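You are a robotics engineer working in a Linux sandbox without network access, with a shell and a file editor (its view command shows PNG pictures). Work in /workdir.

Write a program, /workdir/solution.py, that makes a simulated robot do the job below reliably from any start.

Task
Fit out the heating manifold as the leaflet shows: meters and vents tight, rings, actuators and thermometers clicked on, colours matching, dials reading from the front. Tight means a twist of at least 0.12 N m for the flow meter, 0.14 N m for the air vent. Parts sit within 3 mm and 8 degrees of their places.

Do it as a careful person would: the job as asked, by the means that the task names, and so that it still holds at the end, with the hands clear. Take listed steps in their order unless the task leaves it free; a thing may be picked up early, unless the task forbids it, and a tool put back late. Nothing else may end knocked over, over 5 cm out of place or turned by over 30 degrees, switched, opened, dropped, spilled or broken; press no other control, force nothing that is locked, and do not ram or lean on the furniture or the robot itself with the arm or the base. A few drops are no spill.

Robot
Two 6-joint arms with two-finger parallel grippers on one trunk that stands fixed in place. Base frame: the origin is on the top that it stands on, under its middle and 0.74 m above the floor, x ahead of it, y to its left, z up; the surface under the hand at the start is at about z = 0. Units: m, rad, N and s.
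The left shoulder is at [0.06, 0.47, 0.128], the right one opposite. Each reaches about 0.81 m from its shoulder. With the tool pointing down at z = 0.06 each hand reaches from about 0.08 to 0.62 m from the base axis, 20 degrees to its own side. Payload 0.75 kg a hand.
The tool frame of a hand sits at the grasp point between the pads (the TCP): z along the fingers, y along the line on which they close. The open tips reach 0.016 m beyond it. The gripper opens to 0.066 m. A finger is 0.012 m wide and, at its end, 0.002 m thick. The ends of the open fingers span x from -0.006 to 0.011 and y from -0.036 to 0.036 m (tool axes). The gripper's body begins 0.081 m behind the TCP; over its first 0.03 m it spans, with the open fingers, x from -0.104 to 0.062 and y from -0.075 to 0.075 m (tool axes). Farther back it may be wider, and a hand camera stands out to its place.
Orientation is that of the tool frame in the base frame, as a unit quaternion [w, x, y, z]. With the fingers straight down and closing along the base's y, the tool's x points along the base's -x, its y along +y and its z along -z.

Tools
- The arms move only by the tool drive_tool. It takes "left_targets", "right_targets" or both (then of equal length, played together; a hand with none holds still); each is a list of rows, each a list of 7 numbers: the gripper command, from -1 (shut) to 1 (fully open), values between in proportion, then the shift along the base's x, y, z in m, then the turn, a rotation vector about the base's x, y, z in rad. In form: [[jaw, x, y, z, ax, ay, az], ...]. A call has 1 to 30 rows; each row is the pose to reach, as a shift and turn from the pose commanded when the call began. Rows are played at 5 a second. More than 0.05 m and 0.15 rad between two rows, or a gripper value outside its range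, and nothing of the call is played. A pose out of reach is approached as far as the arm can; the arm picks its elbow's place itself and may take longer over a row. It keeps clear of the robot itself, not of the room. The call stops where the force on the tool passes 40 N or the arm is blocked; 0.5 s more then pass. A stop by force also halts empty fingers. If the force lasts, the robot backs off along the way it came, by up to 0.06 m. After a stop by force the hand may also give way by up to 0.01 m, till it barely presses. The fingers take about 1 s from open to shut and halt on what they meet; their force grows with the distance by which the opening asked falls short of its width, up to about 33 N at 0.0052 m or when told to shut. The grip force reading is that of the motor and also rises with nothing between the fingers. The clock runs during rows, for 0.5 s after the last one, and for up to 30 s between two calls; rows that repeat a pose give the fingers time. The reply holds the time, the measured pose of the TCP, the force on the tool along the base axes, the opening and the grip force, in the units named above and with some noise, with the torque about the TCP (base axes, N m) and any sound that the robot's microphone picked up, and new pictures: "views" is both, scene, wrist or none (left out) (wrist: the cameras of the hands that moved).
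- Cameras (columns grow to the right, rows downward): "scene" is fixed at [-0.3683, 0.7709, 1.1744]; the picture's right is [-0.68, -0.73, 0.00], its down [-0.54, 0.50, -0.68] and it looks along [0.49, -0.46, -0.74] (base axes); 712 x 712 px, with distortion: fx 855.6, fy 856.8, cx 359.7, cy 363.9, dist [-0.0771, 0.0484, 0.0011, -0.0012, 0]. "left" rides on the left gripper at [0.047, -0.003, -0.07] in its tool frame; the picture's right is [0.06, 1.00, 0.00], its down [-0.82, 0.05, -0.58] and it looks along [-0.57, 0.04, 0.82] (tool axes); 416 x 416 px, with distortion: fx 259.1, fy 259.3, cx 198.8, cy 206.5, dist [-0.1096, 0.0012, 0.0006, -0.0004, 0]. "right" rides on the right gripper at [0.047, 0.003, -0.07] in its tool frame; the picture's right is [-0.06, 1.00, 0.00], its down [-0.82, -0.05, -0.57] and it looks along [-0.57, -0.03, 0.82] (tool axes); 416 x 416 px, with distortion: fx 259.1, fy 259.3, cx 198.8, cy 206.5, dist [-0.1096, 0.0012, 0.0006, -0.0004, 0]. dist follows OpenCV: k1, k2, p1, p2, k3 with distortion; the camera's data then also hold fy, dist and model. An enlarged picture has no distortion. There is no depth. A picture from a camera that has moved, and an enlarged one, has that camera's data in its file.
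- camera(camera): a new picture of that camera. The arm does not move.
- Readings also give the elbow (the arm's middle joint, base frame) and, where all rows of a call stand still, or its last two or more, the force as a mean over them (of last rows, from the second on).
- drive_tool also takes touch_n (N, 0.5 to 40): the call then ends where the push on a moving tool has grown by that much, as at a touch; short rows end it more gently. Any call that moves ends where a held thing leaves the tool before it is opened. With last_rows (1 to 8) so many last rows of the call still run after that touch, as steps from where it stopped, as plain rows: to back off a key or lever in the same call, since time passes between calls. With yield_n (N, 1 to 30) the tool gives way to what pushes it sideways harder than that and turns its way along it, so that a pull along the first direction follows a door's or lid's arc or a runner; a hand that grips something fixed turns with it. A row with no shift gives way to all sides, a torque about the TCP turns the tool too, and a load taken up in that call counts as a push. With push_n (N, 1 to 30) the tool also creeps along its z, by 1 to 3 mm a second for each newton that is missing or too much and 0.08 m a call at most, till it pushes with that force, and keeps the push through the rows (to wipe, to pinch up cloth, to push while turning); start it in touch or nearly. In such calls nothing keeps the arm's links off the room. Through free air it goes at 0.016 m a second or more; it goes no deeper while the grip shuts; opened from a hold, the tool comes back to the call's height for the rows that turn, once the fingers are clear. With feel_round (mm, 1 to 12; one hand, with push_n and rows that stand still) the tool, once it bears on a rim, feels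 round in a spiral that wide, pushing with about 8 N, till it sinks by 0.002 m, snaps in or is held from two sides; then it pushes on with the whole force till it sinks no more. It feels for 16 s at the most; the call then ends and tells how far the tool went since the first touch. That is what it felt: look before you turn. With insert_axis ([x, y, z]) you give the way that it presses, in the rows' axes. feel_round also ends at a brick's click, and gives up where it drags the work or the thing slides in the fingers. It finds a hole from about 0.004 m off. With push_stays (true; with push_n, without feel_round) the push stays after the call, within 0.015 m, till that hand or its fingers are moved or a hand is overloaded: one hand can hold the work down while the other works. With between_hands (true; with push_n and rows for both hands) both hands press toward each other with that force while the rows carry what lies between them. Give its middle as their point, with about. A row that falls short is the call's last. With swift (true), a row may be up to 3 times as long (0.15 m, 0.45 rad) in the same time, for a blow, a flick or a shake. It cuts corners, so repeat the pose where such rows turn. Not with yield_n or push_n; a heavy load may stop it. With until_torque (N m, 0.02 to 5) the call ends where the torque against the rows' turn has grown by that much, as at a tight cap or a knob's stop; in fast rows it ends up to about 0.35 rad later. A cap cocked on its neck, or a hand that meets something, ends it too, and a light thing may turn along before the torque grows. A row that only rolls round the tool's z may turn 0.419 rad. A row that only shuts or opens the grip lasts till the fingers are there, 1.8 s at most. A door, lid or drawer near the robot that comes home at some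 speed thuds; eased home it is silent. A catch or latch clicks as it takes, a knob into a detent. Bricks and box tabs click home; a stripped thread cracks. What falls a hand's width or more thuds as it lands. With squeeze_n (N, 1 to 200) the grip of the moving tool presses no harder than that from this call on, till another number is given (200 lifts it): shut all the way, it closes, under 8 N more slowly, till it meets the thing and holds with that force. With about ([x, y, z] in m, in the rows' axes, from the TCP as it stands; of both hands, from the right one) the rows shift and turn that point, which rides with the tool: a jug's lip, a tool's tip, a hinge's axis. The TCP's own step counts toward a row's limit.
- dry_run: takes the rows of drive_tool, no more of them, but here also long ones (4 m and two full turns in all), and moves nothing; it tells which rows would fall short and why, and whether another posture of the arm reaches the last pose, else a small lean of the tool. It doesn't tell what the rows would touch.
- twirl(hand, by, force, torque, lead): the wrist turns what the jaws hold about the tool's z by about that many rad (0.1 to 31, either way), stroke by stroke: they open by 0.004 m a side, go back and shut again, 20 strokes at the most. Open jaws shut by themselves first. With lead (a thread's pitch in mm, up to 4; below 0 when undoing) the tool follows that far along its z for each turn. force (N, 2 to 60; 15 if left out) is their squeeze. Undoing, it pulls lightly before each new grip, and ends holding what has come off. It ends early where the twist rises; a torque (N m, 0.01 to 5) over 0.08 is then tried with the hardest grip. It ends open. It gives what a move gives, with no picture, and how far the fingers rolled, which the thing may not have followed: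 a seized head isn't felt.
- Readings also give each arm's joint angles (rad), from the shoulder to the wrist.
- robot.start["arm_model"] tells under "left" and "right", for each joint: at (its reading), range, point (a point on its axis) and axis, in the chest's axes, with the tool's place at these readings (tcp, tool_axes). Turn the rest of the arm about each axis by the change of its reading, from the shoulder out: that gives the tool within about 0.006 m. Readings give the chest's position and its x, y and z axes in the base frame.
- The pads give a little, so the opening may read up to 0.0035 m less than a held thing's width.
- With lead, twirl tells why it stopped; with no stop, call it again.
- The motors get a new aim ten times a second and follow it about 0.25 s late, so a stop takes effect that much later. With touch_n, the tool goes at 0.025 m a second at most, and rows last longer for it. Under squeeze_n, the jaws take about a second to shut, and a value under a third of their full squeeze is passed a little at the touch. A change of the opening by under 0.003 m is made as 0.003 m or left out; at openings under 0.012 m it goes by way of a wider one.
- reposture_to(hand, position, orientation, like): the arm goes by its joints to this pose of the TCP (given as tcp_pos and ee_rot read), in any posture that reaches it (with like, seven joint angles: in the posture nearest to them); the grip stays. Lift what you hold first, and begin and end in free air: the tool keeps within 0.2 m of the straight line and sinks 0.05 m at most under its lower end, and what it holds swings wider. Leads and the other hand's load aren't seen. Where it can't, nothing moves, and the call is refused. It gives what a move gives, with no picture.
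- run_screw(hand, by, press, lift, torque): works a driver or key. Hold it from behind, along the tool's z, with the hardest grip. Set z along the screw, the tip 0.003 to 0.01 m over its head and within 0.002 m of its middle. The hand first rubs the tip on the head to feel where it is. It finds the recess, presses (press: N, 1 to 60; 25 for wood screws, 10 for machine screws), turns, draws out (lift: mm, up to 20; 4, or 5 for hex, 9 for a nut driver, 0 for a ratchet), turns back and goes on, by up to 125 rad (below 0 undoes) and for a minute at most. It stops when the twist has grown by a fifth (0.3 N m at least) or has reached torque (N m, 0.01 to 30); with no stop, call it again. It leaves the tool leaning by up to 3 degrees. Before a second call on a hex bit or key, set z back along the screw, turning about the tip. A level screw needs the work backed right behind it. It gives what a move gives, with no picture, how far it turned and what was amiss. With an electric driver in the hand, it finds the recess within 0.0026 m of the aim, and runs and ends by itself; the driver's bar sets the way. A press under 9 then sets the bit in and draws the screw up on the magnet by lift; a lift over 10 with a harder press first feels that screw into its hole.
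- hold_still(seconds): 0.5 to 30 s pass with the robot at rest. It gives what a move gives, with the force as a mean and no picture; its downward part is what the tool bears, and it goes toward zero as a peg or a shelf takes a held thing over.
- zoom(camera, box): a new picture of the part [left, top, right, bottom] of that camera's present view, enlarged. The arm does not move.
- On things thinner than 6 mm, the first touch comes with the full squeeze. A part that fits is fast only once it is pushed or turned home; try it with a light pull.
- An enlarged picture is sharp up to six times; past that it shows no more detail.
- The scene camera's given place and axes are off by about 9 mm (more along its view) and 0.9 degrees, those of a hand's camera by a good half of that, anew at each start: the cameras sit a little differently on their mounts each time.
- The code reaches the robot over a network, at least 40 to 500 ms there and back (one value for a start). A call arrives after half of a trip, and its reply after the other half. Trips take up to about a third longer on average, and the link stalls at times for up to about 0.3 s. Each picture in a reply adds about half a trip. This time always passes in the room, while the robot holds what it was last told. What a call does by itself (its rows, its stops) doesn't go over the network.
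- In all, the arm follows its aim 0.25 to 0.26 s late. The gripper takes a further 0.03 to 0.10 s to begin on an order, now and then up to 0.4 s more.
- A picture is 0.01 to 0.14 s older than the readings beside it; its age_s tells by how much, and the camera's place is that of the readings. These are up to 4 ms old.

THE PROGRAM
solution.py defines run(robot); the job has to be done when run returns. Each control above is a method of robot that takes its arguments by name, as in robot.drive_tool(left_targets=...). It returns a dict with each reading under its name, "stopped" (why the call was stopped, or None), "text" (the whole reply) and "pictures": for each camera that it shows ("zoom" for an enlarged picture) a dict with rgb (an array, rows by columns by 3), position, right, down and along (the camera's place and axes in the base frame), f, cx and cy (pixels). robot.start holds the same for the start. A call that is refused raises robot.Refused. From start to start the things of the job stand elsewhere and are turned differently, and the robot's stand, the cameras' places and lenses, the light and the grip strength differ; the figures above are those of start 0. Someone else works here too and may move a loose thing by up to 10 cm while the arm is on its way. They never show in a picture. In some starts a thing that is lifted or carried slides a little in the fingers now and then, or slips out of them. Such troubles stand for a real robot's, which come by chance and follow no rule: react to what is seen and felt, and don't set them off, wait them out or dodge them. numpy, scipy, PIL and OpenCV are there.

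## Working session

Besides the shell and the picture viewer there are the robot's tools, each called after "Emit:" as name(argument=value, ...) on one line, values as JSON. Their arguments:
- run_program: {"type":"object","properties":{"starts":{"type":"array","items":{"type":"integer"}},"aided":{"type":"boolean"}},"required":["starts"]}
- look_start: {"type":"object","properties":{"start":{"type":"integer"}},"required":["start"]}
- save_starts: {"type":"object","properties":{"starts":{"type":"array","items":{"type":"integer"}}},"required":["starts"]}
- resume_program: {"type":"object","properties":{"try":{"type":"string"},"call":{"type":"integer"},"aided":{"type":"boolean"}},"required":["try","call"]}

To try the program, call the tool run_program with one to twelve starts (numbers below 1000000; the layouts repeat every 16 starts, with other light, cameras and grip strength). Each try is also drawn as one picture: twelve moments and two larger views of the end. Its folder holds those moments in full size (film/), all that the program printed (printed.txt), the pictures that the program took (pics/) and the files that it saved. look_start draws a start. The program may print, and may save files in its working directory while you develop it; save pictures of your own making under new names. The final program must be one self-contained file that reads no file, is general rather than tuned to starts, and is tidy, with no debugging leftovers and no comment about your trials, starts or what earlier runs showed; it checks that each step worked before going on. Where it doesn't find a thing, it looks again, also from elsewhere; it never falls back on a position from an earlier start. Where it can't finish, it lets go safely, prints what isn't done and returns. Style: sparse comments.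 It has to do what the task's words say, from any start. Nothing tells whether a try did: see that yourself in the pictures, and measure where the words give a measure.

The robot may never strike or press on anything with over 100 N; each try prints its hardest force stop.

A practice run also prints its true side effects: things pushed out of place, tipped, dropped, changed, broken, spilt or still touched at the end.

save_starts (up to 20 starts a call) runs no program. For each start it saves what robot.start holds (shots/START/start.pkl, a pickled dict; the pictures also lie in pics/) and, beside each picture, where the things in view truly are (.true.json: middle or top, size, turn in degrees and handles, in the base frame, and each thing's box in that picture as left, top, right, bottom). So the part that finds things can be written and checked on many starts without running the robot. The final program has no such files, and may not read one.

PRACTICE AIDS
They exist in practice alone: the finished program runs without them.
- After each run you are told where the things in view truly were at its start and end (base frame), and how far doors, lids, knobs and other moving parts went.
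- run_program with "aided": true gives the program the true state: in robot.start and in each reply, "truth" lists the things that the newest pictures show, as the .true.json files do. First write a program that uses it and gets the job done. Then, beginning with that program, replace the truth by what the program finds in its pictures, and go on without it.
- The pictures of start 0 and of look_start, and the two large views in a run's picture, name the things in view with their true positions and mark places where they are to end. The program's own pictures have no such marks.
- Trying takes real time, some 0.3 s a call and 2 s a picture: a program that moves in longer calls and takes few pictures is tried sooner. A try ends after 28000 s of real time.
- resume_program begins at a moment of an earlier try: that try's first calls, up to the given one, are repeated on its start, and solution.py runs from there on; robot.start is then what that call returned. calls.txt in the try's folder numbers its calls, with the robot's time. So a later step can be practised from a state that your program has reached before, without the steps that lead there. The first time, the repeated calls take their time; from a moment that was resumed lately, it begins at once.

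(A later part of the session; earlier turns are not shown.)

```bash
cd /workdir; cat build.py; cat src/g_job.py
```

```text
#!/usr/bin/env python
"""build.py [exp/foo.py] : dev build;  build.py --final : plain concatenation"""
import sys,glob
src=''.join(open(f).read() for f in sorted(glob.glob('/workdir/src/[a-z]_*.py')))
if '--final' not in sys.argv:
    src+='\n\n'+open('/workdir/dev/sheet.py').read().split("if __name__")[0]+open('/workdir/dev/devutil.py').read()+'\n'+open('/workdir/dev/harness.py').read()
    for f in sys.argv[1:]: src+='\n\n'+open(f).read()
compile(src,'solution.py','exec')
open('/workdir/solution.py','w').write(src); print(len(src.splitlines()),'lines')


# ---------------------------------------------------------------- the job

# Yaw of the hand against its arm, tilt, and distance of the pictures by which an arm is calibrated.
STUDIES = [(0, 0, 0.34), (0.7, -0.1, 0.3), (1.3, -0.35, 0.28), (0, 0.3, 0.36), (-0.7, -0.2, 0.28),
           (-1.3, -0.35, 0.28), (0, -0.3, 0.26)]
PROOF = 30
TIGHT = 0.23
ASKEW = 0.07
# Sideways offsets of the tries at a hole.
TRIES = np.array([(0, 0), (0, 0), (1.5, 0), (-1.2, 0.9), (0.5, -1.4), (0.5, 1.4), (-1.2, -0.9)]) * MM


class Job:
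    def __init__(self, robot):
        self.robot = robot
        self.arms = [Arm(robot, name) for name in ("left", "right")]
        self.active = None
        self.world = World()
        self.trying = []

    def run(self):
        try:
            self.prepare()
        except (Mishap, self.robot.Refused) as trouble:
            print("Nothing is fitted:", trouble)
            return
        for site in self.world.sites * 2:
            if not site.done and (site.under is None or site.under.done):
                self.fit(site)
            if all(other.done for other in self.world.sites if other.kind is site.kind):
                self.world.things = [thing for thing in self.world.things if thing.kind is not site.kind or thing.site]
        self.finish()

    def finish(self):
        self.attempt(self.park, self.active) or self.attempt(self.park, self.active)
        for site in self.world.sites:
            if not site.done:
                print("Not done:", site.name)

    def attempt(self, step, *arguments):
        """Whether a step went well; if not, the hand draws back and the pose that it was trying is shunned."""
        self.trying = []
        try:
            step(*arguments)
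            return True
        except (Mishap, self.robot.Refused) as trouble:
            print("Trying again after:", trouble)
        self.world.shunned += self.trying
        try:
            self.recover(self.active)
        except (Mishap, self.robot.Refused) as trouble:
            print("Could not draw back:", trouble)
        return False

    def recover(self, arm):
        arm.bear(arm.pose)
        if arm.held and not self.grips(arm, arm.held.kind):
            arm.held.pose = arm.pose * arm.hold
            self.world.lose(arm.held)
            arm.held = None
        if not arm.held and arm.jaw < -0.99 and arm.width > 0.004:
            arm.grip(arm.width + PLAY)
        rise = np.clip(0.17 - arm.pose.p[2], 0.005, 0.05)
        aside = 0.02 * (rise < 0.02 and arm.near_trunk(arm.pose))
        arm.follow([arm.pose.moved((aside, 0, rise))], 0.01, bearing=True)
        arm.anchor()

    # ---- getting about and looking

    def travel(self, arm, goal, opening=None):
        if self.active not in (None, arm):
            self.park(self.active)
        self.active = arm
        arm.follow(route(self.world, arm, goal, max(arm.width, opening or 0)), jaw=opening)

    def rest_pose(self, arm, azimuth=0.85):
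        azimuth *= np.sign(arm.shoulder[1])
        return hand_pose(arm.shoulder * (1, 1, 0) + rot(EZ * azimuth) @ (0.27, 0, 0.25), azimuth)

    def park(self, arm):
        self.travel(arm, self.rest_pose(arm))

    def look(self, arm, site=None):
        view = arm.look()
        if arm.held:
            arm.held.pose = arm.pose * arm.hold
        arm.sight(view, self.world.bodies() + arm.fingers(), [0], focus=site and site.pose.p + EZ * 0.015)
        if arm.held:
            self.check_hold(arm, view)
        self.world.survey(view, arm.fingers())
        return view

    def prepare(self):
        world = self.world
        for arm in self.arms:
            arm.anchor()
            azimuth = heading(arm.pose.p - arm.shoulder) * np.sign(arm.shoulder[1])
            arm.follow([self.rest_pose(arm, azimuth), self.rest_pose(arm)], jaw=OPEN)
        self.find_furniture()
        views = [(view, arm.fingers(arm.true_pose(view.q))) for arm in self.arms[::-1] for view in self.study(arm)]
        world.robot = [(TRUNK, Pose(np.mean([arm.shoulder - arm.chain.shoulder for arm in self.arms], 0) * (1, 1, 0)))]
        world.robot += [(ARM_BASE, Pose(arm.shoulder * (1, 1, 0))) for arm in self.arms]
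        world.lay_out(world.read_labels([view for view, _ in views]))
        for view, hand in views * (world.easel_proof <= PROOF):
            world.find_easel(view, hand)
        for view, hand in views:
            world.easel = world.refit(view, hand, 1, 0.007)
            world.survey(view, hand)
        self.search(KINDS)

    def find_furniture(self):
        """Tries the scene camera with the arms in various places, then the hands' cameras."""
        world = self.world
        for azimuth in (1.5, 0.2, 0.85):
            world.find_furniture(View(self.robot.camera(camera="scene")["pictures"]["scene"]), 0.012)
            if world.easel_proof > PROOF:
                break
            for arm in self.arms:
                arm.follow([self.rest_pose(arm, azimuth)])
        for arm in self.arms:
            if world.manifold is None:
                arm.follow([self.rest_pose(arm, -0.95).moved(EZ * 0.05)])
                world.find_furniture(arm.look(), 0.05)
                arm.follow([self.rest_pose(arm)])
        if world.manifold is None:
            raise Mishap("the manifold was not found")

    def study(self, arm):
        """Calibrates an arm by pictures of its fingers and of the manifold."""
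        world, room = self.world, Room(self.world)
        for aside in (0.06, 0.0, 0.12):
            target = world.manifold([-0.02, aside * np.sign(arm.shoulder[1]), 0.04])
            views = []
            arm.forget()
            for turn, tilt, distance in STUDIES:
                pose = hand_pose(target, heading(target - arm.shoulder) + turn, tilt)
                pose.p -= pose.R @ arm.mount([0, -0.25 * distance, distance])
                pose.p[2] = max(pose.p[2], 0.18)
                margin = 0.03 if views else 0.07
                while norm((pose.p - arm.shoulder)[:2]) > 0.28 and not (
                        arm.reaches(pose, 0.02) and room.shares(pose(hand_skin(OPEN)), margin).min() > 0.99):
                    pose.p -= 0.01 * unit((pose.p - arm.shoulder) * (1, 1, 0))
                if not self.attempt(self.travel, arm, pose, OPEN):
                    continue
                view = arm.look()
                if len(views) < 2:
                    arm.sight(view, arm.fingers(Pose()), [0, 1], on_hand=True)
                if arm.sight(view, world.furniture() + arm.fingers(), [0]):
                    views.append(view)
            if len(views) >= 5:
                for view in views:
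                    view.pose = arm.camera_model(view.q)[0]
                return views
        raise Mishap(f"the {arm.name} hand's camera does not make out the manifold")

    def search(self, kinds, looks=36):
        """Looks from one place after another until no thing of these kinds is missing."""
        world = self.world
        grid = np.stack(np.meshgrid(np.arange(-0.05, 0.66, 0.025), np.arange(-0.85, 0.9, 0.025), 0), -1).reshape(-1, 3)
        points = np.array([p + EZ * (level + 0.012) for p in grid for level in world.levels(p)])
        weights = np.exp(-np.sum(((points - world.manifold.p) / (0.3, 0.55, 1)) ** 2, 1))
        if any(kind.stem and world.missing(kind) for kind in kinds):
            weights[np.isclose(points[:, 2], TRAY_TOP + 0.012)] *= 12
        for lost in [lost for kind in kinds if world.missing(kind) for lost in world.lost[kind]]:
            distances = np.linalg.norm((points - lost)[:, :2], axis=1)
            weights += 20 * np.exp(-(distances / 0.11) ** 2) + np.exp(-(distances / 0.3) ** 2)
        for _ in range(looks):
            if not any(world.missing(kind) for kind in kinds):
                return
            arm, tool, left = lookout(world, self.arms, self.active, points, weights)
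            weights *= left
            if self.attempt(self.travel, arm, tool, OPEN):
                self.look(arm)

    # ---- one part

    def fit(self, site):
        site.mishaps, site.stops, self.world.shunned, self.world.letdowns = 0, [], [], []
        for _ in range(40):
            step = self.deliver if self.active.held else self.fasten if site.thing else self.fetch
            site.mishaps += not self.attempt(step, site)
            if site.done or site.mishaps > 11:
                break
        for _ in range(3):
            if self.active.held:
                self.attempt(self.deliver, site, True)

    def grips(self, arm, kind):
        return arm.jaw < -0.99 and -0.005 < arm.width - kind.width < 0.003

    def hover(self, tool, thing):
        top, up = thing.pose(thing.kind.corners)[:, 2].max(), EZ - tool.R[2, 1] * tool.R[:, 1]
        return tool.moved(up / up[2] * max(top + 0.014 - tool(hand_skin(0))[:, 2].min(), 0.025))

    def give_up(self, thing):
        self.world.letdowns.append(thing)
        if thing in self.world.things:
            self.world.lose(thing)

    def choose(self, site):
        """Cost, arm, grasp and thing to take next for a site."""
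        things = self.world.loose(site.kind)
        things.sort(key=lambda thing: (not thing.upright, norm(thing.middle - site.pose.p)))
        plans, options = [Plan(self.world, self.arms, thing, site) for thing in things], []
        for direct, plan in itertools.product((True, False), plans):
            options.append((*plan.best(plan.thing, plan.onto_site if direct else plan.onto_table), plan.thing))
            if cheapest(options)[0] < DETOUR * (max(len(site.stops), 1) if direct else 2):
                break
        return cheapest(options)

    def approach(self, arm, tool, thing, opening):
        """Looks at a thing from above; gives the hand's pose as that corrects it, or None if it no longer suits."""
        world = self.world
        before, thing.range, self.trying = thing.pose, np.inf, [tool]
        above, wide = self.hover(tool, thing), thing.kind.width + 2 * PLAY
        self.travel(arm, above, wide if Room(world, thing).cost(arm, above, wide) < np.inf else opening)
        self.look(arm)
        if thing not in world.present:
            self.give_up(thing)
            raise Mishap(f"the {thing.kind.name} is not where it was seen")
        change = thing.pose.minus(before)
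        if norm(change[:3]) < 0.01 and norm(change[3:]) < 0.3:
            tool = Pose(thing.pose.p, rot(swing(before.axis, thing.pose.axis)) @ before.R) * before.inv() * tool
            if Room(world, thing).cost(arm, tool, opening) < np.inf and arm.permits(tool, opening):
                return tool
            world.shunned.append(tool)
        return None

    def fetch(self, site):
        world, kind = self.world, site.kind
        if world.missing(kind):
            self.search([kind], 4 if world.loose(kind) else 36)
        for thing in world.loose(kind):
            centred = norm((thing.pose.p - site.pose.p)[:2]) < 0.003
            if thing.upright and centred and thing.pose.p[2] < kind.entered + 0.002:
                site.thing, thing.site = thing, site
                return
        cost, *choice = self.choose(site)
        if cost == np.inf:
            return self.dislodge(site)
        arm, grasp, thing = choice
        grasp = self.approach(arm, grasp, thing, kind.width + PLAY)
        if grasp is None:
            return
        arm.follow([self.hover(grasp, thing).moved(-0.008 * EZ), grasp.moved(0.006 * EZ)], 0.015, jaw=kind.width + PLAY)
        arm.settle(grasp.moved(0.005 * EZ), 0.002)
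        self.close_on(arm, kind, grasp, 0.004)
        arm.held, arm.hold, thing.held, self.trying = thing, arm.pose.inv() * thing.pose, True, []
        arm.hold.p -= EY * arm.hold(EZ * kind.grip)[1]
        arm.follow([arm.pose.moved(EZ * (kind.stem + 0.012))], 0.01)

    def dislodge(self, site):
        """Pushes a thing out of a corner in which it can't be taken; failing that, gives it up."""
        world, things = self.world, self.world.loose(site.kind)
        cost, *choice = cheapest((*Plan(world, self.arms, thing, site).shove(Room(world)), thing) for thing in things)
        if cost == np.inf:
            for thing in things:
                self.give_up(thing)
            site.mishaps += 0 if things else 5
            raise Mishap(f"no {site.kind.name} can be taken")
        arm, tool, way, thing = choice
        site.mishaps += 1
        tool = self.approach(arm, tool, thing, 0)
        if tool is not None:
            arm.grip(0)
            arm.follow([tool], 0.01)
            arm.follow([tool.moved(way)], 0.005)
            thing.pose, thing.range = thing.pose.moved(way), np.inf
            clear = tool.moved(way - 0.012 * unit(way))
            arm.follow([clear, self.hover(clear, thing)], 0.012)
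            arm.grip(site.kind.width + PLAY)
            self.look(arm)

    def close_on(self, arm, kind, grasp, speed, opening=None):
        arm.follow([grasp], speed, opening)
        if arm.settle(grasp, 0.0011) > 0.0035:
            raise Mishap(f"the hand did not get to the {kind.name}")
        arm.grip(0)
        if not self.grips(arm, kind):
            raise Mishap(f"the fingers did not close on the {kind.name}")

    def check_hold(self, arm, view):
        """Measures how the thing lies in the fingers; it may have slid."""
        thing, tool = arm.held, arm.pose
        thing.pose = tool * arm.hold
        bodies, pivot = [thing.body] + self.world.bodies([thing]) + arm.fingers(), tool(EZ * 0.01)
        snug = Fit(view, bodies, [0], pivot, freedom([0.0015, 0.0015, 0.0002], 0, thing.pose.R), 2.5).refine()
        slid = Fit(view, bodies, [0], pivot, freedom([0.004, 0.001, 0.004], [0.02, 0.12, 0], tool.R), 2.5)
        slid.search((7, 4), 800).refine()
        differs = (slid.motion() * thing.pose).minus(snug.motion() * thing.pose)
        fit = slid if slid.count > 1.3 * snug.count and (abs(differs[2]) > 0.002 or norm(differs[3:]) > 0.05) else snug
        if fit.count < 15 or fit.share < 0.4:
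            return
        thing.pose = fit.motion() * thing.pose
        if thing.kind.dial:
            self.world.read_dial(view, thing, arm.fingers())
        arm.hold = tool.inv() * thing.pose

    def deliver(self, site, set_aside=False):
        arm = self.active
        thing, kind, hold = arm.held, arm.held.kind, arm.hold
        plan = Plan(self.world, self.arms, thing, site)
        cost, tool = NOWHERE if set_aside or kind is not site.kind else plan.onto_site(arm, hold)
        direct = cost < np.inf
        if not direct:
            cost, tool = plan.onto_table(arm, hold)
            if cost == np.inf:
                cost, tool = plan.anywhere(arm, hold)
            if cost == np.inf:
                raise Mishap(f"there is no room to set the {kind.name} down")
        goal = tool * hold
        above = Pose([*goal.p[:2], kind.rim if direct else goal.p[2]], goal.R).moved(EZ * 0.016)
        self.trying = [tool]
        self.travel(arm, above * hold.inv())
        self.look(arm, site if direct else None)
        if not self.grips(arm, kind):
            raise Mishap(f"the {kind.name} has left the fingers")
        change = arm.hold.minus(hold)
        if norm(change[:3]) > 0.005 or norm(change[3:]) > 0.12:
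            return
        if direct:
            self.insert(arm, site, goal)
        else:
            site.stops.append(goal.p)
            self.set_down(arm, goal)

    def align(self, arm, pose, tolerance):
        """Brings the origin of the held thing to a pose just short of where it will touch."""
        tool = pose * arm.hold.inv()
        arm.follow([tool], 0.008)
        arm.settle(tool, tolerance, arm.hold.p)

    def let_go(self, arm, pose):
        thing = arm.held
        arm.bear(arm.pose)
        arm.grip(thing.kind.width + PLAY)
        thing.pose, thing.held, thing.range, arm.held = Pose(pose.p, rot(rotvec(pose.R))), False, np.inf, None
        return thing

    def set_down(self, arm, goal):
        self.align(arm, goal.moved(EZ * 0.003), 0.0015)
        arm.follow([goal.moved(EZ * -0.001) * arm.hold.inv()], 0.003, bearing=True)
        arm.bear(goal * arm.hold.inv(), 2)
        rests = arm.pose * arm.hold
        thing = self.let_go(arm, Pose([*rests.p[:2], goal.p[2]], goal.R))
        arm.follow([self.hover(arm.pose, thing)], 0.012)
        self.look(arm)

    def insert(self, arm, site, goal):
        kind = site.kind

        def tool_at(z):
            return Pose([*(goal.p[:2] + offset), z], goal.R) * arm.hold.inv()

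        def height():
            return (arm.pose * arm.hold).p[2]

        arm.sounds, first = "", max(kind.entered, kind.rim - 0.009)
        for offset in TRIES:
            self.align(arm, tool_at(kind.rim + 0.003) * arm.hold, 0.0009)
            arm.follow([tool_at(first)], 0.003, bearing=True)
            arm.bear(tool_at(first), 3)
            if height() < (kind.rim + first) / 2:
                break
            arm.bear(arm.pose)
            arm.follow([arm.pose.moved(EZ * 0.007)], 0.008)
        else:
            raise Mishap(f"the {kind.name} caught on the rim")
        if kind.entered < first:
            arm.follow([tool_at(kind.entered)], 0.006, bearing=True)
            arm.bear(tool_at(kind.entered), 4)
            if height() > kind.entered + 0.004:
                raise Mishap(f"the {kind.name} stuck on its way")
        if kind.press and (not kind.dial or arm.held.dial_read and abs(site.askew(arm.pose * arm.hold)) < ASKEW):
            self.press(arm, (12, 22, 30))
        site.thing = self.let_go(arm, Pose([*goal.p[:2], height()], goal.R))
        site.thing.site, site.clicked = site, "snap" in arm.sounds
        self.leave(arm, site)

    def press(self, arm, forces):
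        pose = arm.pose.moved(EZ * -0.002)
        for force in forces:
            if "snap" not in arm.sounds:
                arm.bear(Pose([*pose.p[:2], min(pose.p[2], arm.pose.p[2] - 0.002)], pose.R), force)

    def inspect(self, arm, site):
        """Checks that the site's thing is there, if need be from higher up too, and measures how high it stands."""
        if self.world.check_site(self.look(arm, site), site, arm.fingers()):
            return
        arm.follow([self.hover(arm.pose, site.thing)], 0.012)
        view = self.look(arm, site)
        if not self.world.check_site(view, site, arm.fingers()):
            self.world.lose(site.thing)
            self.world.survey(view, arm.fingers())
            raise Mishap(f"the {site.name} is not in its place")

    def fasten(self, site):
        kind = site.kind
        if kind.threaded:
            self.screw(site)
        if kind.dial:
            self.turn_dial(site)
        if kind.press and not site.clicked:
            self.press_on_top(site)
            if kind.dial:
                self.turn_dial(site)
        if site.thing.pose.p[2] > kind.seat + 0.0025 and not site.clicked:
            site.thing.site = site.thing = None
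            raise Mishap(f"the {site.name} stands too high")
        site.done = True

    def press_on_top(self, site):
        kind, thing = site.kind, site.thing
        room = Room(self.world, thing)
        options = []
        for arm, yaw, tilt in itertools.product(self.arms, YAWS, (0, 0.2, -0.2)):
            tool = hand_pose(thing.pose(EZ * kind.top), yaw, tilt)
            tool.p -= tool.R @ (3.6 * MM - 5 * MM * np.sign(tilt), 0, TIP)
            options.append((room.cost(arm, tool, kind.press) + 3 * abs(tilt) + (arm is not self.active), arm, tool))
        cost, arm, tool = cheapest(options)
        if cost == np.inf:
            raise Mishap(f"the {site.name} cannot be reached")
        self.trying = [tool]
        self.travel(arm, tool.moved(EZ * 0.018), kind.press)
        self.look(arm, site)
        arm.sounds = ""
        arm.follow([tool.moved(EZ * 0.003)], 0.008)
        arm.settle(tool.moved(EZ * 0.0025), 0.0008)
        arm.follow([tool.moved(EZ * -0.001)], 0.003, bearing=True)
        self.press(arm, (15, 28, 34, 39, 44))
        site.clicked = "snap" in arm.sounds
        arm.bear(arm.pose)
        arm.follow([tool.moved(EZ * 0.02)], 0.01)
        arm.grip(kind.width + PLAY)
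        self.inspect(arm, site)
        if not site.clicked and (site.mishaps < 2 or thing.pose.p[2] > kind.seat + 0.001):
            raise Mishap(f"the {site.name} did not click")

    def turner(self, site):
        """The arm that turns a site's thing best, and the ends of its stroke."""
        angles, arm = max(((rolls(self.world, arm, site), arm) for arm in self.arms),
                          key=lambda option: len(option[0]) - 20 * norm(option[1].shoulder - site.pose.p))
        if len(angles) < 3:
            raise Mishap(f"the {site.name} cannot be turned")
        return arm, angles[0], angles[-1]

    def take_hold(self, arm, site, angle):
        """Grips the thing on a site from above, after a look at it."""
        grasp = site_grasp(arm, site, angle)
        if norm((grasp.p - arm.pose.p)[:2]) > 0.004 or norm(grasp.minus(arm.pose)[3:]) > 0.3 or arm.jaw < -0.99:
            self.travel(arm, self.hover(grasp, site.thing), site.kind.width + TURNING_PLAY)
        self.inspect(arm, site)
        self.close_on(arm, site.kind, site_grasp(arm, site, angle), 0.012, site.kind.width + TURNING_PLAY)

    def leave(self, arm, site):
        arm.follow([self.hover(arm.pose, site.thing)], 0.012)
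        self.inspect(arm, site)

    def turn_dial(self, site):
        for _ in range(5):
            if site.thing.dial_read and abs(site.askew(site.thing.pose)) < ASKEW:
                return
            arm, first, last = self.turner(site)
            by = np.clip(site.askew(site.thing.pose), last - first, first - last)
            self.take_hold(arm, site, (first + last + by) / 2)
            arm.roll(by)
            arm.grip(site.kind.width + TURNING_PLAY)
            site.thing.pose, site.thing.dial_read = site.thing.pose.moved(0, -EZ * by), False
            self.leave(arm, site)
        raise Mishap(f"the {site.name} does not read from the front")

    def screw(self, site):
        arm, first, last = self.turner(site)
        idle, twists = [0.12], [0.0]
        for _ in range(int(60 / (first - last))):
            self.take_hold(arm, site, first)
            arm.bear(arm.pose.moved(EZ * -0.001), 3)
            rolled, left = 0, (site.thing.pose.p[2] - site.kind.seat - 0.0008) / PITCH * 2 * np.pi
            while rolled < first - last - 0.2 and twists[-1] < TIGHT:
                by = 0.08 if max(twists[-2:]) > 0.07 else 0.2 if rolled > left else 0.41
                reading = arm.roll(by)
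                twists.append(reading - np.median(idle))
                idle += [reading] * bool(twists[-1] < 0.07)
                rolled += by
            arm.bear(arm.pose)
            arm.grip(site.kind.width + TURNING_PLAY)
            if twists[-1] >= TIGHT:
                return self.leave(arm, site)
            arm.roll(-rolled)
        raise Mishap(f"the {site.name} does not get tight")


def run(robot):
    Job(robot).run()
```

```bash
cd /workdir; cat dev/lg; dev/lg runs/048_start1320 1075 1135 2>/dev/null | cut -c1-260 | head -120; ls runs/048_start1320 | head
```

```text
#!/bin/bash
# lg run a b : log lines of calls a..b
awk -v a=$2 -v b=$3 '{n=substr($1,2)+0} n>=a&&n<=b' /workdir/runs/$1/log.txt | grep -v -E "${4:-settle|sight}" | cut -c1-${5:-165}
calls.pkl
calls.txt
ck_1000.pkl
ck_1016.pkl
ck_1027.pkl
ck_1038.pkl
ck_1049.pkl
ck_1065.pkl
ck_1075.pkl
ck_1096.pkl
```

```bash
cd /workdir; cat src/d_arm.py
```

```text
# ---------------------------------------------------------------- the arms

JOINTS = (0, 1, 3, 4, 5, 6)
OPEN = 0.066
# Prior of the calibration: joint offsets, camera mount (shift, turn), base (shift, turn).
CALIBRATION = np.r_[0.015, 0.012, 0.015, 0.055, 0.04, 0.055, [0.005] * 3, [0.007] * 3,
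                    0.03, 0.03, 0.005, 0.004, 0.004, 0.012]
BAND = np.array([0.0042, 0.002, 0.003, 0.0015, 0.001, 0.005])
STIFFNESS = np.array([60, 265, 227, 20, 70, 20])
READING_NOISE = np.r_[[0.00025] * 3, [0.0012] * 3]
# The robot keeps these points of a hand about this far from the foot of its arm.
HAND_POINTS = np.array([(6, -26, -24), (6, 26, -24), (-5, -19, -94), (-5, 19, -94)]) * MM
FOOT_DISTANCES = np.array([138, 138, 168, 168]) * MM


class Mishap(Exception):
    """Something did not go as planned; the step has to look again."""


def floats(values):
    return [float(v) for v in values]


def about(point, v):
    R = rot(v)
    return Pose(point - R @ point, R)


class Chain:
    """Kinematics of one arm as its motors see it."""

    def __init__(self, model, chest):
        self.axes, self.points, whole = [], [], Pose(chest)
        for j in JOINTS:
            axis, point = np.array(model["axis"][j]), np.array(model["point"][j])
            self.axes.append(whole.R @ unit(axis))
            self.points.append(whole(point))
            whole = whole * about(point, -unit(axis) * model["at"][j])
        self.tool = whole * Pose(model["tcp"], np.array(model["tool_axes"]).T)
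        self.tool.R = rot(rotvec(self.tool.R))
        self.limits = np.array([model["range"][j] for j in JOINTS])
        self.shoulder, self.elbow, self.wrist = self.points[1], self.points[2], self.points[4]
        self.upper, self.fore = norm(self.elbow - self.shoulder), norm(self.wrist - self.elbow)
        self.wrist_in_tool = self.tool.inv()(self.wrist)

    def forward(self, q):
        """The tool's pose, and each joint's axis and a point on it."""
        whole, axes, points = Pose(), [], []
        for axis, point, angle in zip(self.axes, self.points, q):
            axes.append(whole.R @ axis)
            points.append(whole(point))
            whole = whole * about(point, axis * angle)
        return whole * self.tool, np.array(axes), np.array(points)

    def pose(self, q):
        return self.forward(q)[0]

    def jacobian(self, q, point=None):
        tool, axes, points = self.forward(q)
        return np.r_[np.cross(axes, (tool.p if point is None else point) - points).T, axes.T]

    def inverse(self, pose, polish=2):
        """Elbow-up joint angles for a pose, and how far the wrist is from full stretch."""
        def elevation(v):
            return np.arctan2(v[2], v[0])

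        to = pose(self.wrist_in_tool) - self.shoulder
        slack = self.upper + self.fore - norm(to)
        span = np.clip(norm(to), 0.05, self.upper + self.fore - 1e-4)
        upper = np.arctan2(to[2], np.hypot(*to[:2])) + np.arccos(
            (self.upper ** 2 + span ** 2 - self.fore ** 2) / (2 * self.upper * span))
        bend = np.arccos((span ** 2 - self.upper ** 2 - self.fore ** 2) / (2 * self.upper * self.fore))
        q = np.zeros(6)
        q[0] = np.arctan2(to[1], to[0]) * self.axes[0][2]
        q[1] = elevation(self.elbow - self.shoulder) - upper
        q[2] = wrap(elevation(self.wrist - self.elbow) - (upper - bend) - q[1])
        rest = self.pose(q).R.T @ pose.R
        roll, pitch = self.tool.R.T @ self.axes[3], self.tool.R.T @ self.axes[4]
        frame = np.c_[roll, pitch, np.cross(roll, pitch)]
        q[3:] = Rotation.from_matrix(frame.T @ rest @ frame).as_euler("XYX")
        q[5] *= np.sign(self.axes[3] @ self.axes[5])
        for _ in range(polish if slack > 0.002 else 0):
            q += np.linalg.lstsq(self.jacobian(q), pose.minus(self.pose(q)), rcond=1e-3)[0]
        return q, slack


class Arm:
    """An arm that learns from its camera where its hand truly is, and allows for its joints' friction."""

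    def __init__(self, robot, name):
        self.robot, self.name = robot, name
        self.chain = Chain(robot.start["arm_model"][name], robot.start["chest position"])
        self.forget()
        self.lean = np.zeros(6)
        self.jaw = 1.0
        self.held = self.hold = None
        self.target = None
        self.sounds = ""
        self.casts = []
        self.read(robot.start)
        self.aim = self.reading.R
        self.mount = self.reading.inv() * View(robot.start["pictures"][name]).given

    def read(self, reply):
        w, x, y, z = reply[self.name + "_ee_rot"]
        self.reading = Pose(reply[self.name + "_tcp_pos"], Rotation.from_quat([x, y, z, w]).as_matrix())
        self.q = self.chain.inverse(self.reading)[0]
        self.width = reply[self.name + "_gripper_width"]
        self.force = np.array(reply[self.name + "_ft_force"])
        self.torque = np.array(reply[self.name + "_ft_torque"])
        self.sounds += str(reply.get("heard") or "")

    # ---- where the hand truly is

    def forget(self):
        self.error, self.error_covariance = np.zeros(18), np.diag(CALIBRATION ** 2)
        self.sightings, self.local = [], np.zeros(3)

    def base(self):
        return Pose(self.error[12:15] + self.local) * about(self.chain.shoulder, self.error[15:])

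    @property
    def shoulder(self):
        return self.chain.shoulder + self.error[12:15]

    def true_pose(self, q):
        return self.base() * self.chain.pose(q + self.error[:6])

    @property
    def pose(self):
        return self.true_pose(self.q)

    @property
    def true_mount(self):
        return self.mount.moved(self.error[6:9], self.error[9:12])

    def joints_for(self, pose, polish=2):
        q, slack = self.chain.inverse(self.base().inv() * pose, polish)
        return q - self.error[:6], slack

    def allows(self, q):
        inside = np.all((q > self.chain.limits[:, 0] + 0.05) & (q < self.chain.limits[:, 1] - 0.05))
        return inside and abs(q[3]) < 1.5 and q[4] > 0.25

    def cramp(self, tool):
        """By about how much a pose is too near to the arm's foot."""
        return np.max(FOOT_DISTANCES - np.linalg.norm(tool(HAND_POINTS) - (*self.shoulder[:2], 0.03), axis=1))

    def near_trunk(self, tool):
        return norm(self.base().inv()(tool.p)[:2]) < 0.22

    def passes_trunk(self, tool):
        out, trunk = (tool.p - self.shoulder)[:2], -self.chain.shoulder[:2]
        along = unit(out) @ trunk
        return 0 < along < norm(out) - 0.11 and norm(trunk - along * unit(out)) < 0.11

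    def reaches(self, pose, spare=0.007):
        q, slack = self.joints_for(pose, 0)
        return slack > spare and self.allows(q)

    def within_reach(self, pose):
        """The pose, with the fingers swung outwards as far as the arm needs to get there."""
        sideways = unit(np.cross(pose.p - self.shoulder, EZ))
        for angle in np.arange(0, 1.0, 0.01):
            swung = pose.moved(0, sideways * angle)
            if norm(swung(self.chain.wrist_in_tool) - self.shoulder) < self.chain.upper + self.chain.fore - 0.004:
                if swung.p[2] < 0.06 or self.joints_for(swung, 0)[0][4] < self.chain.limits[4, 1] - 0.04:
                    break
        return swung

    def camera_model(self, q):
        """The camera's pose and its derivative by the calibration; for q None, in the tool's frame."""
        slope = np.zeros((6, 18))
        if q is None:
            slope[:, 6:12] = np.eye(6)
            return self.true_mount, slope
        tool = self.true_pose(q)
        camera = tool * self.true_mount
        slope[:, :6] = self.chain.jacobian(q + self.error[:6], self.base().inv()(camera.p))
        slope[:, 6:12] = np.kron(np.eye(2), tool.R)
        slope[:, 12:] = np.eye(6)
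        slope[:3, 15:] = np.cross(np.eye(3), camera.p - self.chain.shoulder).T
        return camera, slope

    def calibrate(self, q, camera, covariance):
        self.sightings.append((q, camera, np.linalg.inv(covariance)))
        if len(self.sightings) > 50:
            del self.sightings[20]
        for _ in range(4 if len(self.sightings) < 12 else 1):
            normal = np.diag(CALIBRATION ** -2)
            pull = -normal @ self.error
            for q, seen, information in self.sightings:
                expected, slope = self.camera_model(q)
                miss = seen.minus(expected)
                weight = information / (1 + (miss @ information @ miss / 40 if len(self.sightings) > 8 else 0))
                normal = normal + slope.T @ weight @ slope
                pull = pull + slope.T @ weight @ miss
            self.error_covariance = np.linalg.inv(normal)
            self.error = self.error + self.error_covariance @ pull

    def fingers(self, tool=None):
        tool = self.pose if tool is None else tool
        return [(FINGERS[side], tool * Pose(side * EY * self.width / 2)) for side in (-1, 1)]

    def look(self):
        """A picture, taken again if the hand had not come to rest."""
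        for _ in range(3):
            reply = self.robot.camera(camera=self.name)
            self.sounds += str(reply.get("heard") or "")
            view = View(reply["pictures"][self.name])
            before, self.reading = self.reading, view.given * self.mount.inv()
            if norm(self.reading.minus(before) / READING_NOISE) < 2.5:
                break
        view.q = self.q = self.chain.inverse(self.reading)[0]
        if len(self.casts) < 12:
            self.casts.append(colour_cast(view))
        view.pose, view.casts = self.camera_model(view.q)[0], self.casts
        return view

    def sight(self, view, bodies, chosen, on_hand=False, focus=None):
        """Fits bodies of known place and learns from it; what error is left at the focus is allowed for locally."""
        q, self.local = None if on_hand else view.q, np.zeros(3)
        view.pose, slope = self.camera_model(q)
        noise = np.diag(READING_NOISE ** 2) * (0.2 if on_hand else 1)
        prior = slope @ self.error_covariance @ slope.T + 9 * noise
        fit = Fit(view, bodies, chosen, view.pose.p, np.linalg.cholesky(prior).T)
        spread = np.sqrt(np.trace(prior[:3, :3])) / 0.15 + np.sqrt(np.trace(prior[3:, 3:]))
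        if spread > 0.03:
            fit.search((12, 8, 4) if spread > 0.06 else (5,), 9000 if spread > 0.06 else 600)
        fit.refine((4, 3, 2, 1.5) if spread > 0.03 else (3, 1.5, 1.5))
        seen = fit.motion().inv() * view.pose
        good = fit.count > (40 if on_hand else 90) and fit.share > 0.5
        if good:
            information = np.linalg.inv(fit.covariance) - 0.999 * np.eye(6)
            unbiased = np.linalg.solve(information, np.linalg.solve(fit.covariance, fit.x))
            covariance = fit.freedom.T @ np.linalg.inv(information) @ fit.freedom
            self.calibrate(q, fit.motion(unbiased).inv() * view.pose, 3 * covariance + noise)
            if focus is not None:
                self.local = np.clip(0.7 * (focus - (self.camera_model(q)[0] * seen.inv())(focus)), -0.002, 0.002)
        view.pose = self.camera_model(view.q)[0]
        return good

    # ---- moving

    def lag(self, q, lean):
        """How far the joints' aim lies beyond where they come to rest."""
        _, axes, points = self.chain.forward(q)
        lever = np.cross(axes, points[5] - points)[:, 2]
        return lean * (BAND + np.abs(lever) * (0, 0.018, 0.012, 0, 0, 0)) + lever * (0, 0.035, 0.03, 0, 0, 0)

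    def present_aim(self):
        """The joints' aim: known from the last move if the hand bears on something, else from where it rests."""
        return self.q + self.lag(self.q, self.lean) if self.target is None else self.target

    def send(self, rows, target):
        rows = [[self.jaw] + floats(row) for row in rows]
        reply = self.robot.drive_tool(**{self.name + "_targets": rows})
        self.read(reply)
        short = re.search(r"out of reach\D*(\d+)", reply["text"])
        stopped = reply["stopped"] or (f"the {self.name} hand fell short in row {short[1]}" if short else "")
        last = re.search(r"in row (\d+)", stopped)
        if "measured one" in stopped:
            self.aim, self.target, self.lean = self.reading.R, self.q, np.zeros(6)
        else:
            self.aim = rot(rows[min(int(last[1]), len(rows)) - 1 if last else -1][4:]) @ self.aim
            self.target = None if stopped else target
        return stopped

    def play(self, aims, jaw=None, bearing=False):
        """Sends the rows for a list of joint aims."""
        self.jaw = self.jaw if jaw is None else float(np.clip(2 * jaw / OPEN - 1, -1, 1))
        miss = rotvec(self.aim @ self.chain.pose(aims[0]).R.T)
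        offset = np.r_[0, 0, 0, np.linalg.lstsq(self.chain.jacobian(aims[0])[3:, 3:], miss, rcond=0.05)[0]]
        poses = [self.chain.pose(aims[0] + offset)]
        for before, q in zip(aims, aims[1:]):
            step = self.chain.pose(q + offset).minus(poses[-1])
            count = int(max(norm(step[:3]) / 0.047, norm(step[3:]) / 0.14)) + 1
            poses += [self.chain.pose(between + offset) for between in np.linspace(before, q, count + 1)[1:]]
        stopped = ""
        while len(poses) > 1 and not stopped:
            rows = []
            for pose in poses[1:31]:
                row = pose.minus(poses[0])
                if rows and norm(row[3:]) > 2.6:
                    break
                rows.append(row)
            poses = poses[len(rows):]
            stopped = self.send(rows, aims[-1] if bearing else None)
        if stopped and not bearing:
            raise Mishap(stopped)

    def roll(self, by):
        """Turns the last joint alone, clockwise as seen from the wrist; returns the twist that it meets."""
        count, sense = int(abs(by) / 0.415) + 1, np.sign(self.chain.axes[5] @ self.chain.tool.axis)
        rows = [np.r_[0, 0, 0, self.aim[:, 2] * by * (k + 1) / count] for k in range(count)]
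        self.lean[5] = sense * np.sign(by)
        stopped = self.send(rows, self.present_aim() + sense * by * np.eye(6)[5])
        if stopped:
            raise Mishap(stopped)
        return -self.torque @ self.reading.axis

    def anchor(self):
        """Tells the arm outright where it is, so that the way in which the tool is aimed is known."""
        aim = self.chain.pose(self.q + self.lag(self.q, 0))
        x, y, z, w = Rotation.from_matrix(aim.R).as_quat()
        self.read(self.robot.reposture_to(hand=self.name, position=floats(aim.p), orientation=floats([w, x, y, z]),
                                          like=floats(np.insert(self.q, 2, 0))))
        self.aim, self.target, self.lean = aim.R, None, np.zeros(6)

    def way(self, corners, start=None, step=0.01):
        """Joint angles along a way from corner to corner (true poses) that bends round the shoulder."""
        way, centre = [self.q if start is None else start], self.shoulder * (1, 1, 0)
        for corner in corners:
            first, last = way[-1], self.joints_for(self.within_reach(corner))[0]
            begin = self.true_pose(first)
            a, b = begin.p - centre, corner.p - centre
            turn = heading(b) - heading(a)
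            b, axis = rot(-EZ * turn) @ b, rot(-EZ * turn) @ corner.axis
            count = int(max(norm(corner.p - begin.p), abs(last[5] - first[5]) / 10, norm(axis - begin.axis) / 3) / step)
            for t in np.arange(1, count + 1) / (count + 1):
                bent = Pose(a + t * (b - a), rot(t * swing(begin.axis, axis)) @ begin.R)
                q = self.joints_for(self.within_reach(Pose(centre, rot(EZ * t * turn)) * bent), 0)[0]
                q[5] = first[5] + t * (last[5] - first[5])
                way.append(q)
            way.append(last)
        return np.array(way)

    def permits(self, tool, opening):
        """Whether the robot would let the hand come down to a pose, which it won't close to its own body."""
        if self.cramp(tool) < -0.04 and not self.near_trunk(tool):
            return True
        deeper = tool.moved(0.002 * (unit(self.shoulder - tool.p) - EZ))
        way = self.way([self.pose.moved(EZ * 0.1), tool.moved(EZ * 0.15), deeper], step=0.03)
        origin = Pose(self.chain.pose(self.present_aim()).p, self.aim)
        rows = [self.chain.pose(way[k]).minus(origin) for k in np.linspace(1, len(way) - 1, 14).round().astype(int)]
        for before, row in zip(rows, rows[1:]):
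            if before[3:] @ row[3:] < -4:
                row[3:] -= 2 * np.pi * unit(row[3:])
        reply = self.robot.dry_run(**{self.name + "_targets": [[2 * opening / OPEN - 1] + floats(row) for row in rows]})
        return not re.search(r"14 \(row \d+: the arm would meet (?!the other)", reply["text"])

    def follow(self, corners, speed=0.04, jaw=None, bearing=False):
        """Goes along the corners at so many metres a row, easing out at the end."""
        way = self.way(corners)
        steps = [self.chain.pose(b).minus(self.chain.pose(a)) for a, b in zip(way, way[1:])]
        cost = np.r_[0, np.cumsum([max(norm(s[:3]) / speed, norm(s[3:]) / 0.125, 1e-6) for s in steps])]
        marks, rate = [cost[-1]], min(0.004 / speed, 0.5)
        while marks[-1] > 1e-9:
            marks.append(max(marks[-1] - min(rate, 0.35 + 0.5 * marks[-1]), 0))
            rate = min(2 * rate, 1)
        stops = np.array([np.interp(marks[::-1], cost, way[:, j]) for j in range(6)]).T
        aims = [self.present_aim()]
        for before, q in zip(stops, stops[1:]):
            self.lean = np.clip(self.lean + (q - before) / 0.001, -1, 1)
            aims.append(q + self.lag(q, self.lean))
        self.play(aims, jaw, bearing)

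    def nudge(self, goal):
        """A short move in which each joint that has to turn is taken through its dead band."""
        aims = [self.present_aim()]
        wanted = self.joints_for(goal)[0] - self.q
        turns = np.abs(wanted) > (0.0005, 0.0006, 0.0007, 0.0015, 0.0015, 0.006)
        wanted, self.lean = wanted * turns, np.where(turns, np.sign(wanted), self.lean)
        step = self.chain.jacobian(self.q) @ wanted
        count = int(max(norm(step[:3]) / 0.006, norm(step[3:]) / 0.05)) + 1
        aims += [q + self.lag(q, self.lean) for q in np.linspace(self.q, self.q + wanted, count + 1)[1:]]
        self.play(aims + aims[-1:])

    def settle(self, goal, tolerance, point=(0, 0, TIP), tries=3):
        """Nudges until a point that rides with the tool is where the goal puts it; returns the miss."""
        goal = self.within_reach(goal)
        for left in range(tries, -1, -1):
            miss = norm((goal(point) - self.pose(point)) * (1, 1, 0.5))
            if not left or miss < tolerance and norm(goal.minus(self.pose)[3:]) < 0.02:
                return miss
            self.nudge(goal)

    def bear(self, goal, force=0.0):
        """Aims at a pose near by and bears straight down there, whatever holds the hand back."""
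        q = self.joints_for(goal)[0]
        loaded = q - force * self.chain.jacobian(q)[2] / STIFFNESS
        first = self.present_aim()
        self.lean = np.clip((loaded - self.q) / 0.005, -1, 1)
        last = loaded + self.lag(q, self.lean)
        count = int(norm(self.chain.pose(last).p - self.chain.pose(first).p) / 0.006) + 1
        self.play([*np.linspace(first, last, count + 1), last], bearing=True)

    def grip(self, opening):
        self.play([self.present_aim()] * 2, opening, self.target is not None)


def hand_pose(p, yaw, tilt=0.0):
    """Fingers down; yaw is the way the camera looks, and tilt swings the fingers that way."""
    return Pose(p, rot(EZ * yaw) @ rot(-EY * tilt) @ DOWN)
```

```bash
cd /workdir; dev/lg 048_start1320 1075 1135 | cut -c1-260 | head -120
```

```text
[1075 1559s] -- deliver
[1078 1563s]    hold ['346/0.89', '350/0.90'] change [-0.4  0.  -0.4  0.  -0.   0. ] slant -11.4 w 40.8 
[1078 1563s]    insert [271.1  64.7  66. ] R [271.3  64.8 111.3] yaw 60 tilt 11 q [1.19 0.82 0.68 0.04 1.45 0.25]
[1082 1570s]    bear 3 miss [ 1.9 -0.3  6.5] F [-3.  -9.   5.7] origin z 74.5
[1083 1572s]    bear 0 miss [0.8 0.7 4.4] F [-0.8 -2.  -1.4] origin z 78.9
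[1088 1578s]    bear 3 miss [-0.3  0.9 -0.2] F [-2.6 -5.6  1.8] origin z 67.8
[1089 1580s]    bear 12 miss [ 0.2 -0.1  1.8] F [ 2.4  7.5 18. ] origin z 67.7
[1090 1582s]    bear 22 miss [ 0.3 -0.6  1.6] F [ 0.  -0.1 23.3] origin z 67.3
[1091 1584s] STOPPED: stopped in row 4 (right hand): the force on the tool passed its limit at 40 N (the readings are from after the stop); the commanded pose is now
[1091 1584s] HEARD snap
[1091 1584s]    bear 30 miss [ 0.  -0.9  1.3] F [ 0.7  1.8 -0.6] origin z 66.6
[1092 1585s]    bear 0 miss [0.1 0.2 0.1] F [ 4.8 14.2 -0.4] origin z 66.7
[1096 1588s]    site True 66.2 227/0.91 
[1096 1588s] -- fasten
[1096 1588s] done green actuator on its valve
[1096 1588s] ===== orange actuator on its valve real 1542
[1096 1588s] -- fetch
[1096 1588s] choose orange actuator@[ 308.9 -346.9    0.5] tilt 0 R [ 311.1 -345.7   45. ] yaw 30 tilt 0 q [ 0.51 -0.01  2.24  0.07  0.92  0.09] cost 0.0
[1102 1598s]    shut 40.6
[1103 1600s] -- deliver
[1106 1604s]    hold ['327/0.88', '329/0.88'] change [ 0.2  0.  -0.3 -0.   0.   0. ] slant -0.0 w 40.6 
[1106 1604s]    insert [271.2   9.7  66. ] R [272.1  11.4 109.5] yaw 60 tilt 0 q [1.15 0.76 0.79 0.06 1.6  0.21]
[1112 1613s]    bear 3 miss [-0.6  0.9 -0.8] F [1.2 2.6 7.5] origin z 67.2
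[1113 1614s]    bear 12 miss [ 0.2 -0.1  1.8] F [ 2.3  6.1 17.9] origin z 67.1
[1114 1616s] HEARD snap
[1114 1616s]    bear 22 miss [-0.2 -0.1  0.9] F [-3.6 -8.9 20.1] origin z 66.0
[1115 1618s]    bear 0 miss [ 0.  -0.1  0.1] F [-1.8 -4.1 -1.7] origin z 66.1
[1118 1621s]    site True 66.3 255/1.00 
[1118 1621s] -- fasten
[1118 1621s] done orange actuator on its valve
[1118 1621s] ===== purple actuator on its valve real 1571
[1118 1621s] -- fetch
[1118 1621s] choose purple actuator@[ 360.4 -301.4   20.9] tilt 90 R [ 401.9 -303.7   29. ] yaw 177 tilt 50 q [ 0.33  0.82  1.21  0.4   1.94 -2.67] cost 12.2
[1119 1630s] PRINT Trying again after: the right hand fell short in row 21
[1119 1630s] MISHAP w 65.8 R [ 376.5 -265.3  172.7] yaw 150 tilt 44 q [ 0.46  0.59  1.07  0.42  2.19 -2.1 ]
[1120 1631s]    bear 0 miss [0.6 0.1 1.4] F [-2.6 -1.8 -1.7] 
[1122 1633s] -- fetch
[1122 1633s] choose purple actuator@[ 360.4 -301.4   20.9] tilt 90 R [ 405.6 -304.    26.3] yaw 357 tilt 40 q [0.35 0.72 1.32 0.34 1.76 0.46] cost 12.3
[1128 1649s]    shut 40.8
[1129 1650s] -- deliver
[1131 1656s]    hold ['354/0.70', '354/0.74'] change [ 0.1 -0.   0.1  0.  -0.   0. ] slant -49.9 w 40.8 
[1131 1656s]    set down [ 360. -300.    0.] R [ 358.6 -294.7   44.9] yaw 285 tilt 50 q [ 0.91  0.51  1.72 -0.58  1.55  2.56]
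[1134 1660s]    bear 2 miss [-0.4  0.2  0.5] F [0.6 2.4 6.2] origin z 0.5
[1135 1661s]    bear 0 miss [0. 0. 0.] F [-0.4  1.  -0.8] origin z 0.5
```

```bash
cd /workdir; grep -n "purple" runs/048_start1320/log.txt | head -20 | cut -c1-200; ls runs/048_start1320 | grep -v ck_; echo; grep -E "choose|PRINT|set down" runs/048_start1324/log.txt | cut -c1-170
```

```text
27:[41 74s] search [('flow meter', 3), ('air vent', 2), ('lock collar', 1), ('yellow actuator', 1), ('orange actuator', 1), ('purple actuator', 1), ('red thermometer', 1), ('blue thermometer', 1)]
40:[51 106s]    found purple actuator@[ 358.4 -302.1   21.1] tilt 90 view 51 range 0.30
57:[133 308s] ===== flow meter for purple real 382
97:[251 463s] done flow meter for purple
319:[824 1181s] ===== lock collar for purple real 1190
336:[847 1213s] done lock collar for purple
447:[994 1440s] ===== adapter ring for purple real 1419
466:[1016 1471s] done adapter ring for purple
545:[1118 1621s] ===== purple actuator on its valve real 1571
547:[1118 1621s] choose purple actuator@[ 360.4 -301.4   20.9] tilt 90 R [ 401.9 -303.7   29. ] yaw 177 tilt 50 q [ 0.33  0.82  1.21  0.4   1.94 -2.67] cost 12.2
552:[1122 1633s] choose purple actuator@[ 360.4 -301.4   20.9] tilt 90 R [ 405.6 -304.    26.3] yaw 357 tilt 40 q [0.35 0.72 1.32 0.34 1.76 0.46] cost 12.3
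566:[1139 1664s] choose purple actuator@[ 359.7 -299.6    0.4] tilt 0 R [ 361.9 -298.4   44.9] yaw 30 tilt 0 q [0.55 0.18 1.98 0.07 0.99 0.13] cost 0.0
583:[1160 1697s] done purple actuator on its valve
calls.pkl
calls.txt
film
film.png
log.txt
pics
printed.txt
solution.py
v

[96 184s] choose flow meter@[357.6 222.2  18. ] tilt 0 L [358.8 220.   48.5] yaw 300 tilt 0 q [ 0.7   0.17  1.99 -0.03  0.98 -0.31] cost 10.3
[109 202s]    set down [140.  60.   0.] L [140.9  56.8  29.7] yaw 285 tilt 0 q [ 1.43  0.31  1.85 -0.03  0.97  0.17]
[118 210s] choose flow meter@[141.2  59.1  -0.2] tilt 0 R [141.2  61.6  30.3] yaw 90 tilt 0 q [ 1.47  0.84  0.91 -0.04  1.38 -0.08] cost 0.1
[236 338s] choose flow meter@[352.2 275.5  18. ] tilt 0 L [354.5 271.5  48.4] yaw 300 tilt 11 q [ 0.63  0.19  1.98 -0.12  1.15 -0.33] cost 1.1
[361 486s] choose flow meter@[345.9 328.5  17.8] tilt 0 L [345.9 328.3  49.7] yaw 270 tilt 11 q [ 0.31 -0.06  2.3   0.22  0.85 -1.38] cost 0.7
[485 627s] choose flow meter@[339.3 380.7  18. ] tilt 0 L [341.7 380.1  48.5] yaw 345 tilt 0 q [ 0.27 -0.09  2.32 -0.03  0.9   0.05] cost 0.3
[609 760s] choose air vent@[285.9 321.   18.3] tilt 0 L [287.7 319.2  64.8] yaw 315 tilt 0 q [ 0.57 -0.21  2.38 -0.03  0.96 -0.17] cost 10.0
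[620 774s]    set down [140.  60.   0.] L [140.9  57.3  46.4] yaw 285 tilt 0 q [ 1.43  0.28  1.83 -0.03  1.02  0.16]
[632 785s] choose air vent@[139.9  58.3   0.4] tilt 0 R [139.9  60.8  46.9] yaw 90 tilt 0 q [ 1.47  0.83  0.89 -0.04  1.42 -0.07] cost 0.0
[761 918s] choose air vent@[279.  373.7  18.4] tilt 0 L [281.2 372.4  64.9] yaw 330 tilt 0 q [ 0.38 -0.31  2.48 -0.03  0.97 -0.1 ] cost 10.0
[772 937s]    set down [140.  60.  -0.] L [140.9  57.5  45.7] yaw 285 tilt 0 q [ 1.43  0.28  1.83 -0.04  1.02  0.17]
[781 944s] choose air vent@[140.4  59.5   0.4] tilt 0 R [140.4  62.   46.9] yaw 90 tilt 0 q [ 1.47  0.83  0.88 -0.04  1.43 -0.08] cost 0.0
[909 1076s] choose lock collar@[185.3 253.6  -0.7] tilt 0 L [186.5 251.5  18.8] yaw 300 tilt 0 q [ 1.09 -0.14  2.52 -0.03  0.76  0.09] cost 12.3
[921 1096s]    set down [160.   20.   -0.7] L [161.1  16.9  18.4] yaw 285 tilt 0 q [ 1.4   0.45  1.67 -0.03  1.02  0.13]
[930 1103s] choose lock collar@[160.5  20.1  -0.5] tilt 0 R [159.9  22.5  19. ] yaw 105 tilt 0 q [ 1.43  0.7   1.21 -0.04  1.22 -0.38] cost 1.1
[956 1140s] choose lock collar@[449.3 289.7  -0.6] tilt 0 L [448.7 292.1  18.9] yaw 105 tilt 0 q [ 0.41  0.33  1.86 -0.03  0.94  2.29] cost 12.5
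[966 1162s]    set down [436.9 380.8   1.4] L [440.7 380.1  19.3] yaw 345 tilt 0 q [ 0.2   0.24  2.   -0.03  0.89 -0.02]
[974 1170s] choose lock collar@[435.5 381.3   1.2] tilt 1 L [437.7 382.7  20.8] yaw 30 tilt 0 q [ 0.19  0.23  2.01 -0.02  0.89  0.75] cost 11.4
[984 1187s]    set down [160.   20.   -0.7] L [160.6  18.7  18. ] yaw 285 tilt 0 q [ 1.4   0.44  1.68 -0.04  1.01  0.14]
[993 1194s] choose lock collar@[159.1  19.3  -0.3] tilt 0 R [158.4  21.7  19.2] yaw 105 tilt 0 q [ 1.43  0.7   1.21 -0.04  1.22 -0.38] cost 1.0
[1018 1230s] choose lock collar@[206.  370.5  -0.8] tilt 0 L [211.3 367.5  18.7] yaw 330 tilt 11 q [ 0.56 -0.23  2.63 -0.02  0.94  0.08] cost 2.0
[1043 1266s] choose lock collar@[456.8 482.1  -0.7] tilt 0 L [459.3 482.1  18.8] yaw 0 tilt 0 q [-0.08  0.28  1.95 -0.03  0.91 -0.04] cost 1.2
[1065 1300s] choose adapter ring@[ 262.3 -275.6   -0.9] tilt 0 R [ 263.5 -280.    18.6] yaw 285 tilt 11 q [ 0.74 -0.01  2.38  0.24  0.69  1.86] cost 2.3
[1111 1365s] choose adapter ring@[ 274.7 -336.    -0.7] tilt 0 R [ 276.9 -334.8   18.8] yaw 30 tilt 0 q [ 0.68 -0.05  2.41 -0.04  0.77  0.18] cost 1.3
[1139 1401s] choose adapter ring@[ 375.6 -343.8   -0.9] tilt 0 R [ 377.8 -342.6   18.6] yaw 30 tilt 0 q [ 0.48  0.17  2.11 -0.04  0.85 -0.02] cost 1.3
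[1165 1432s] choose adapter ring@[ 195.5 -379.4   -0.9] tilt 0 R [ 197.2 -377.7   18.6] yaw 45 tilt 0 q [ 0.78 -0.34  2.7  -0.04  0.77  0.01] cost 1.3
[1192 1462s] choose yellow actuator@[ 241.8 -479.4    0.1] tilt 0 R [ 246.4 -479.4   44.6] yaw 0 tilt 11 q [ 0.09 -0.25  2.53 -0.02  1.06  0.1 ] cost 0.4
[1214 1494s] choose green actuator@[ 419.3 -274.9    0.1] tilt 0 R [ 423.3 -277.2   44.6] yaw 330 tilt 11 q [0.49 0.38 1.69 0.14 1.17 0.96] cost 0.4
[1237 1525s] choose orange actuator@[ 473.5 -375.8   21.1] tilt 90 R [ 453.6 -341.4   29.8] yaw 300 tilt 40 q [ 0.72  0.43  1.84 -0.8   1.14  2.21] cost 14.5
[1247 1544s]    set down [ 480. -380.    0.] R [ 487.4 -382.2   39.8] yaw 345 tilt 50 q [0.15 0.94 0.93 0.3  2.07 0.47]
[1255 1552s] choose orange actuator@[ 478.7 -380.     0.5] tilt 0 R [ 481.1 -379.4   45. ] yaw 15 tilt 0 q [ 0.29  0.35  1.72 -0.04  1.06  0.06] cost 0.0
[1280 1582s] choose purple actuator@[ 320.6 -428.1    0.7] tilt 0 R [ 323.1 -427.4   45.2] yaw 15 tilt 0 q [ 0.28 -0.12  2.37 -0.04  0.88  0.04] cost 0.0
[1303 1610s] choose red thermometer@[292.6 269.    7.9] tilt 0 L [293.3 266.6  48.4] yaw 285 tilt 0 q [ 0.72 -0.06  2.29 -0.03  0.9  -0.55] cost 0.3
[1328 1646s] choose blue thermometer@[298.6 215.7   7.3] tilt 0 L [299.8 213.5  47.8] yaw 300 tilt 0 q [ 0.83  0.07  2.13 -0.03  0.93 -0.17] cost 0.6
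[1354 1681s] cpu {'way': 14, 'refine': 13, 'find_furniture': 9, 'route': 11, 'attempt': 103, 'sight': 10, 'guesses': 44, 'survey': 55, 'lookout': 3, 'read_dial': 1, 'sear
```

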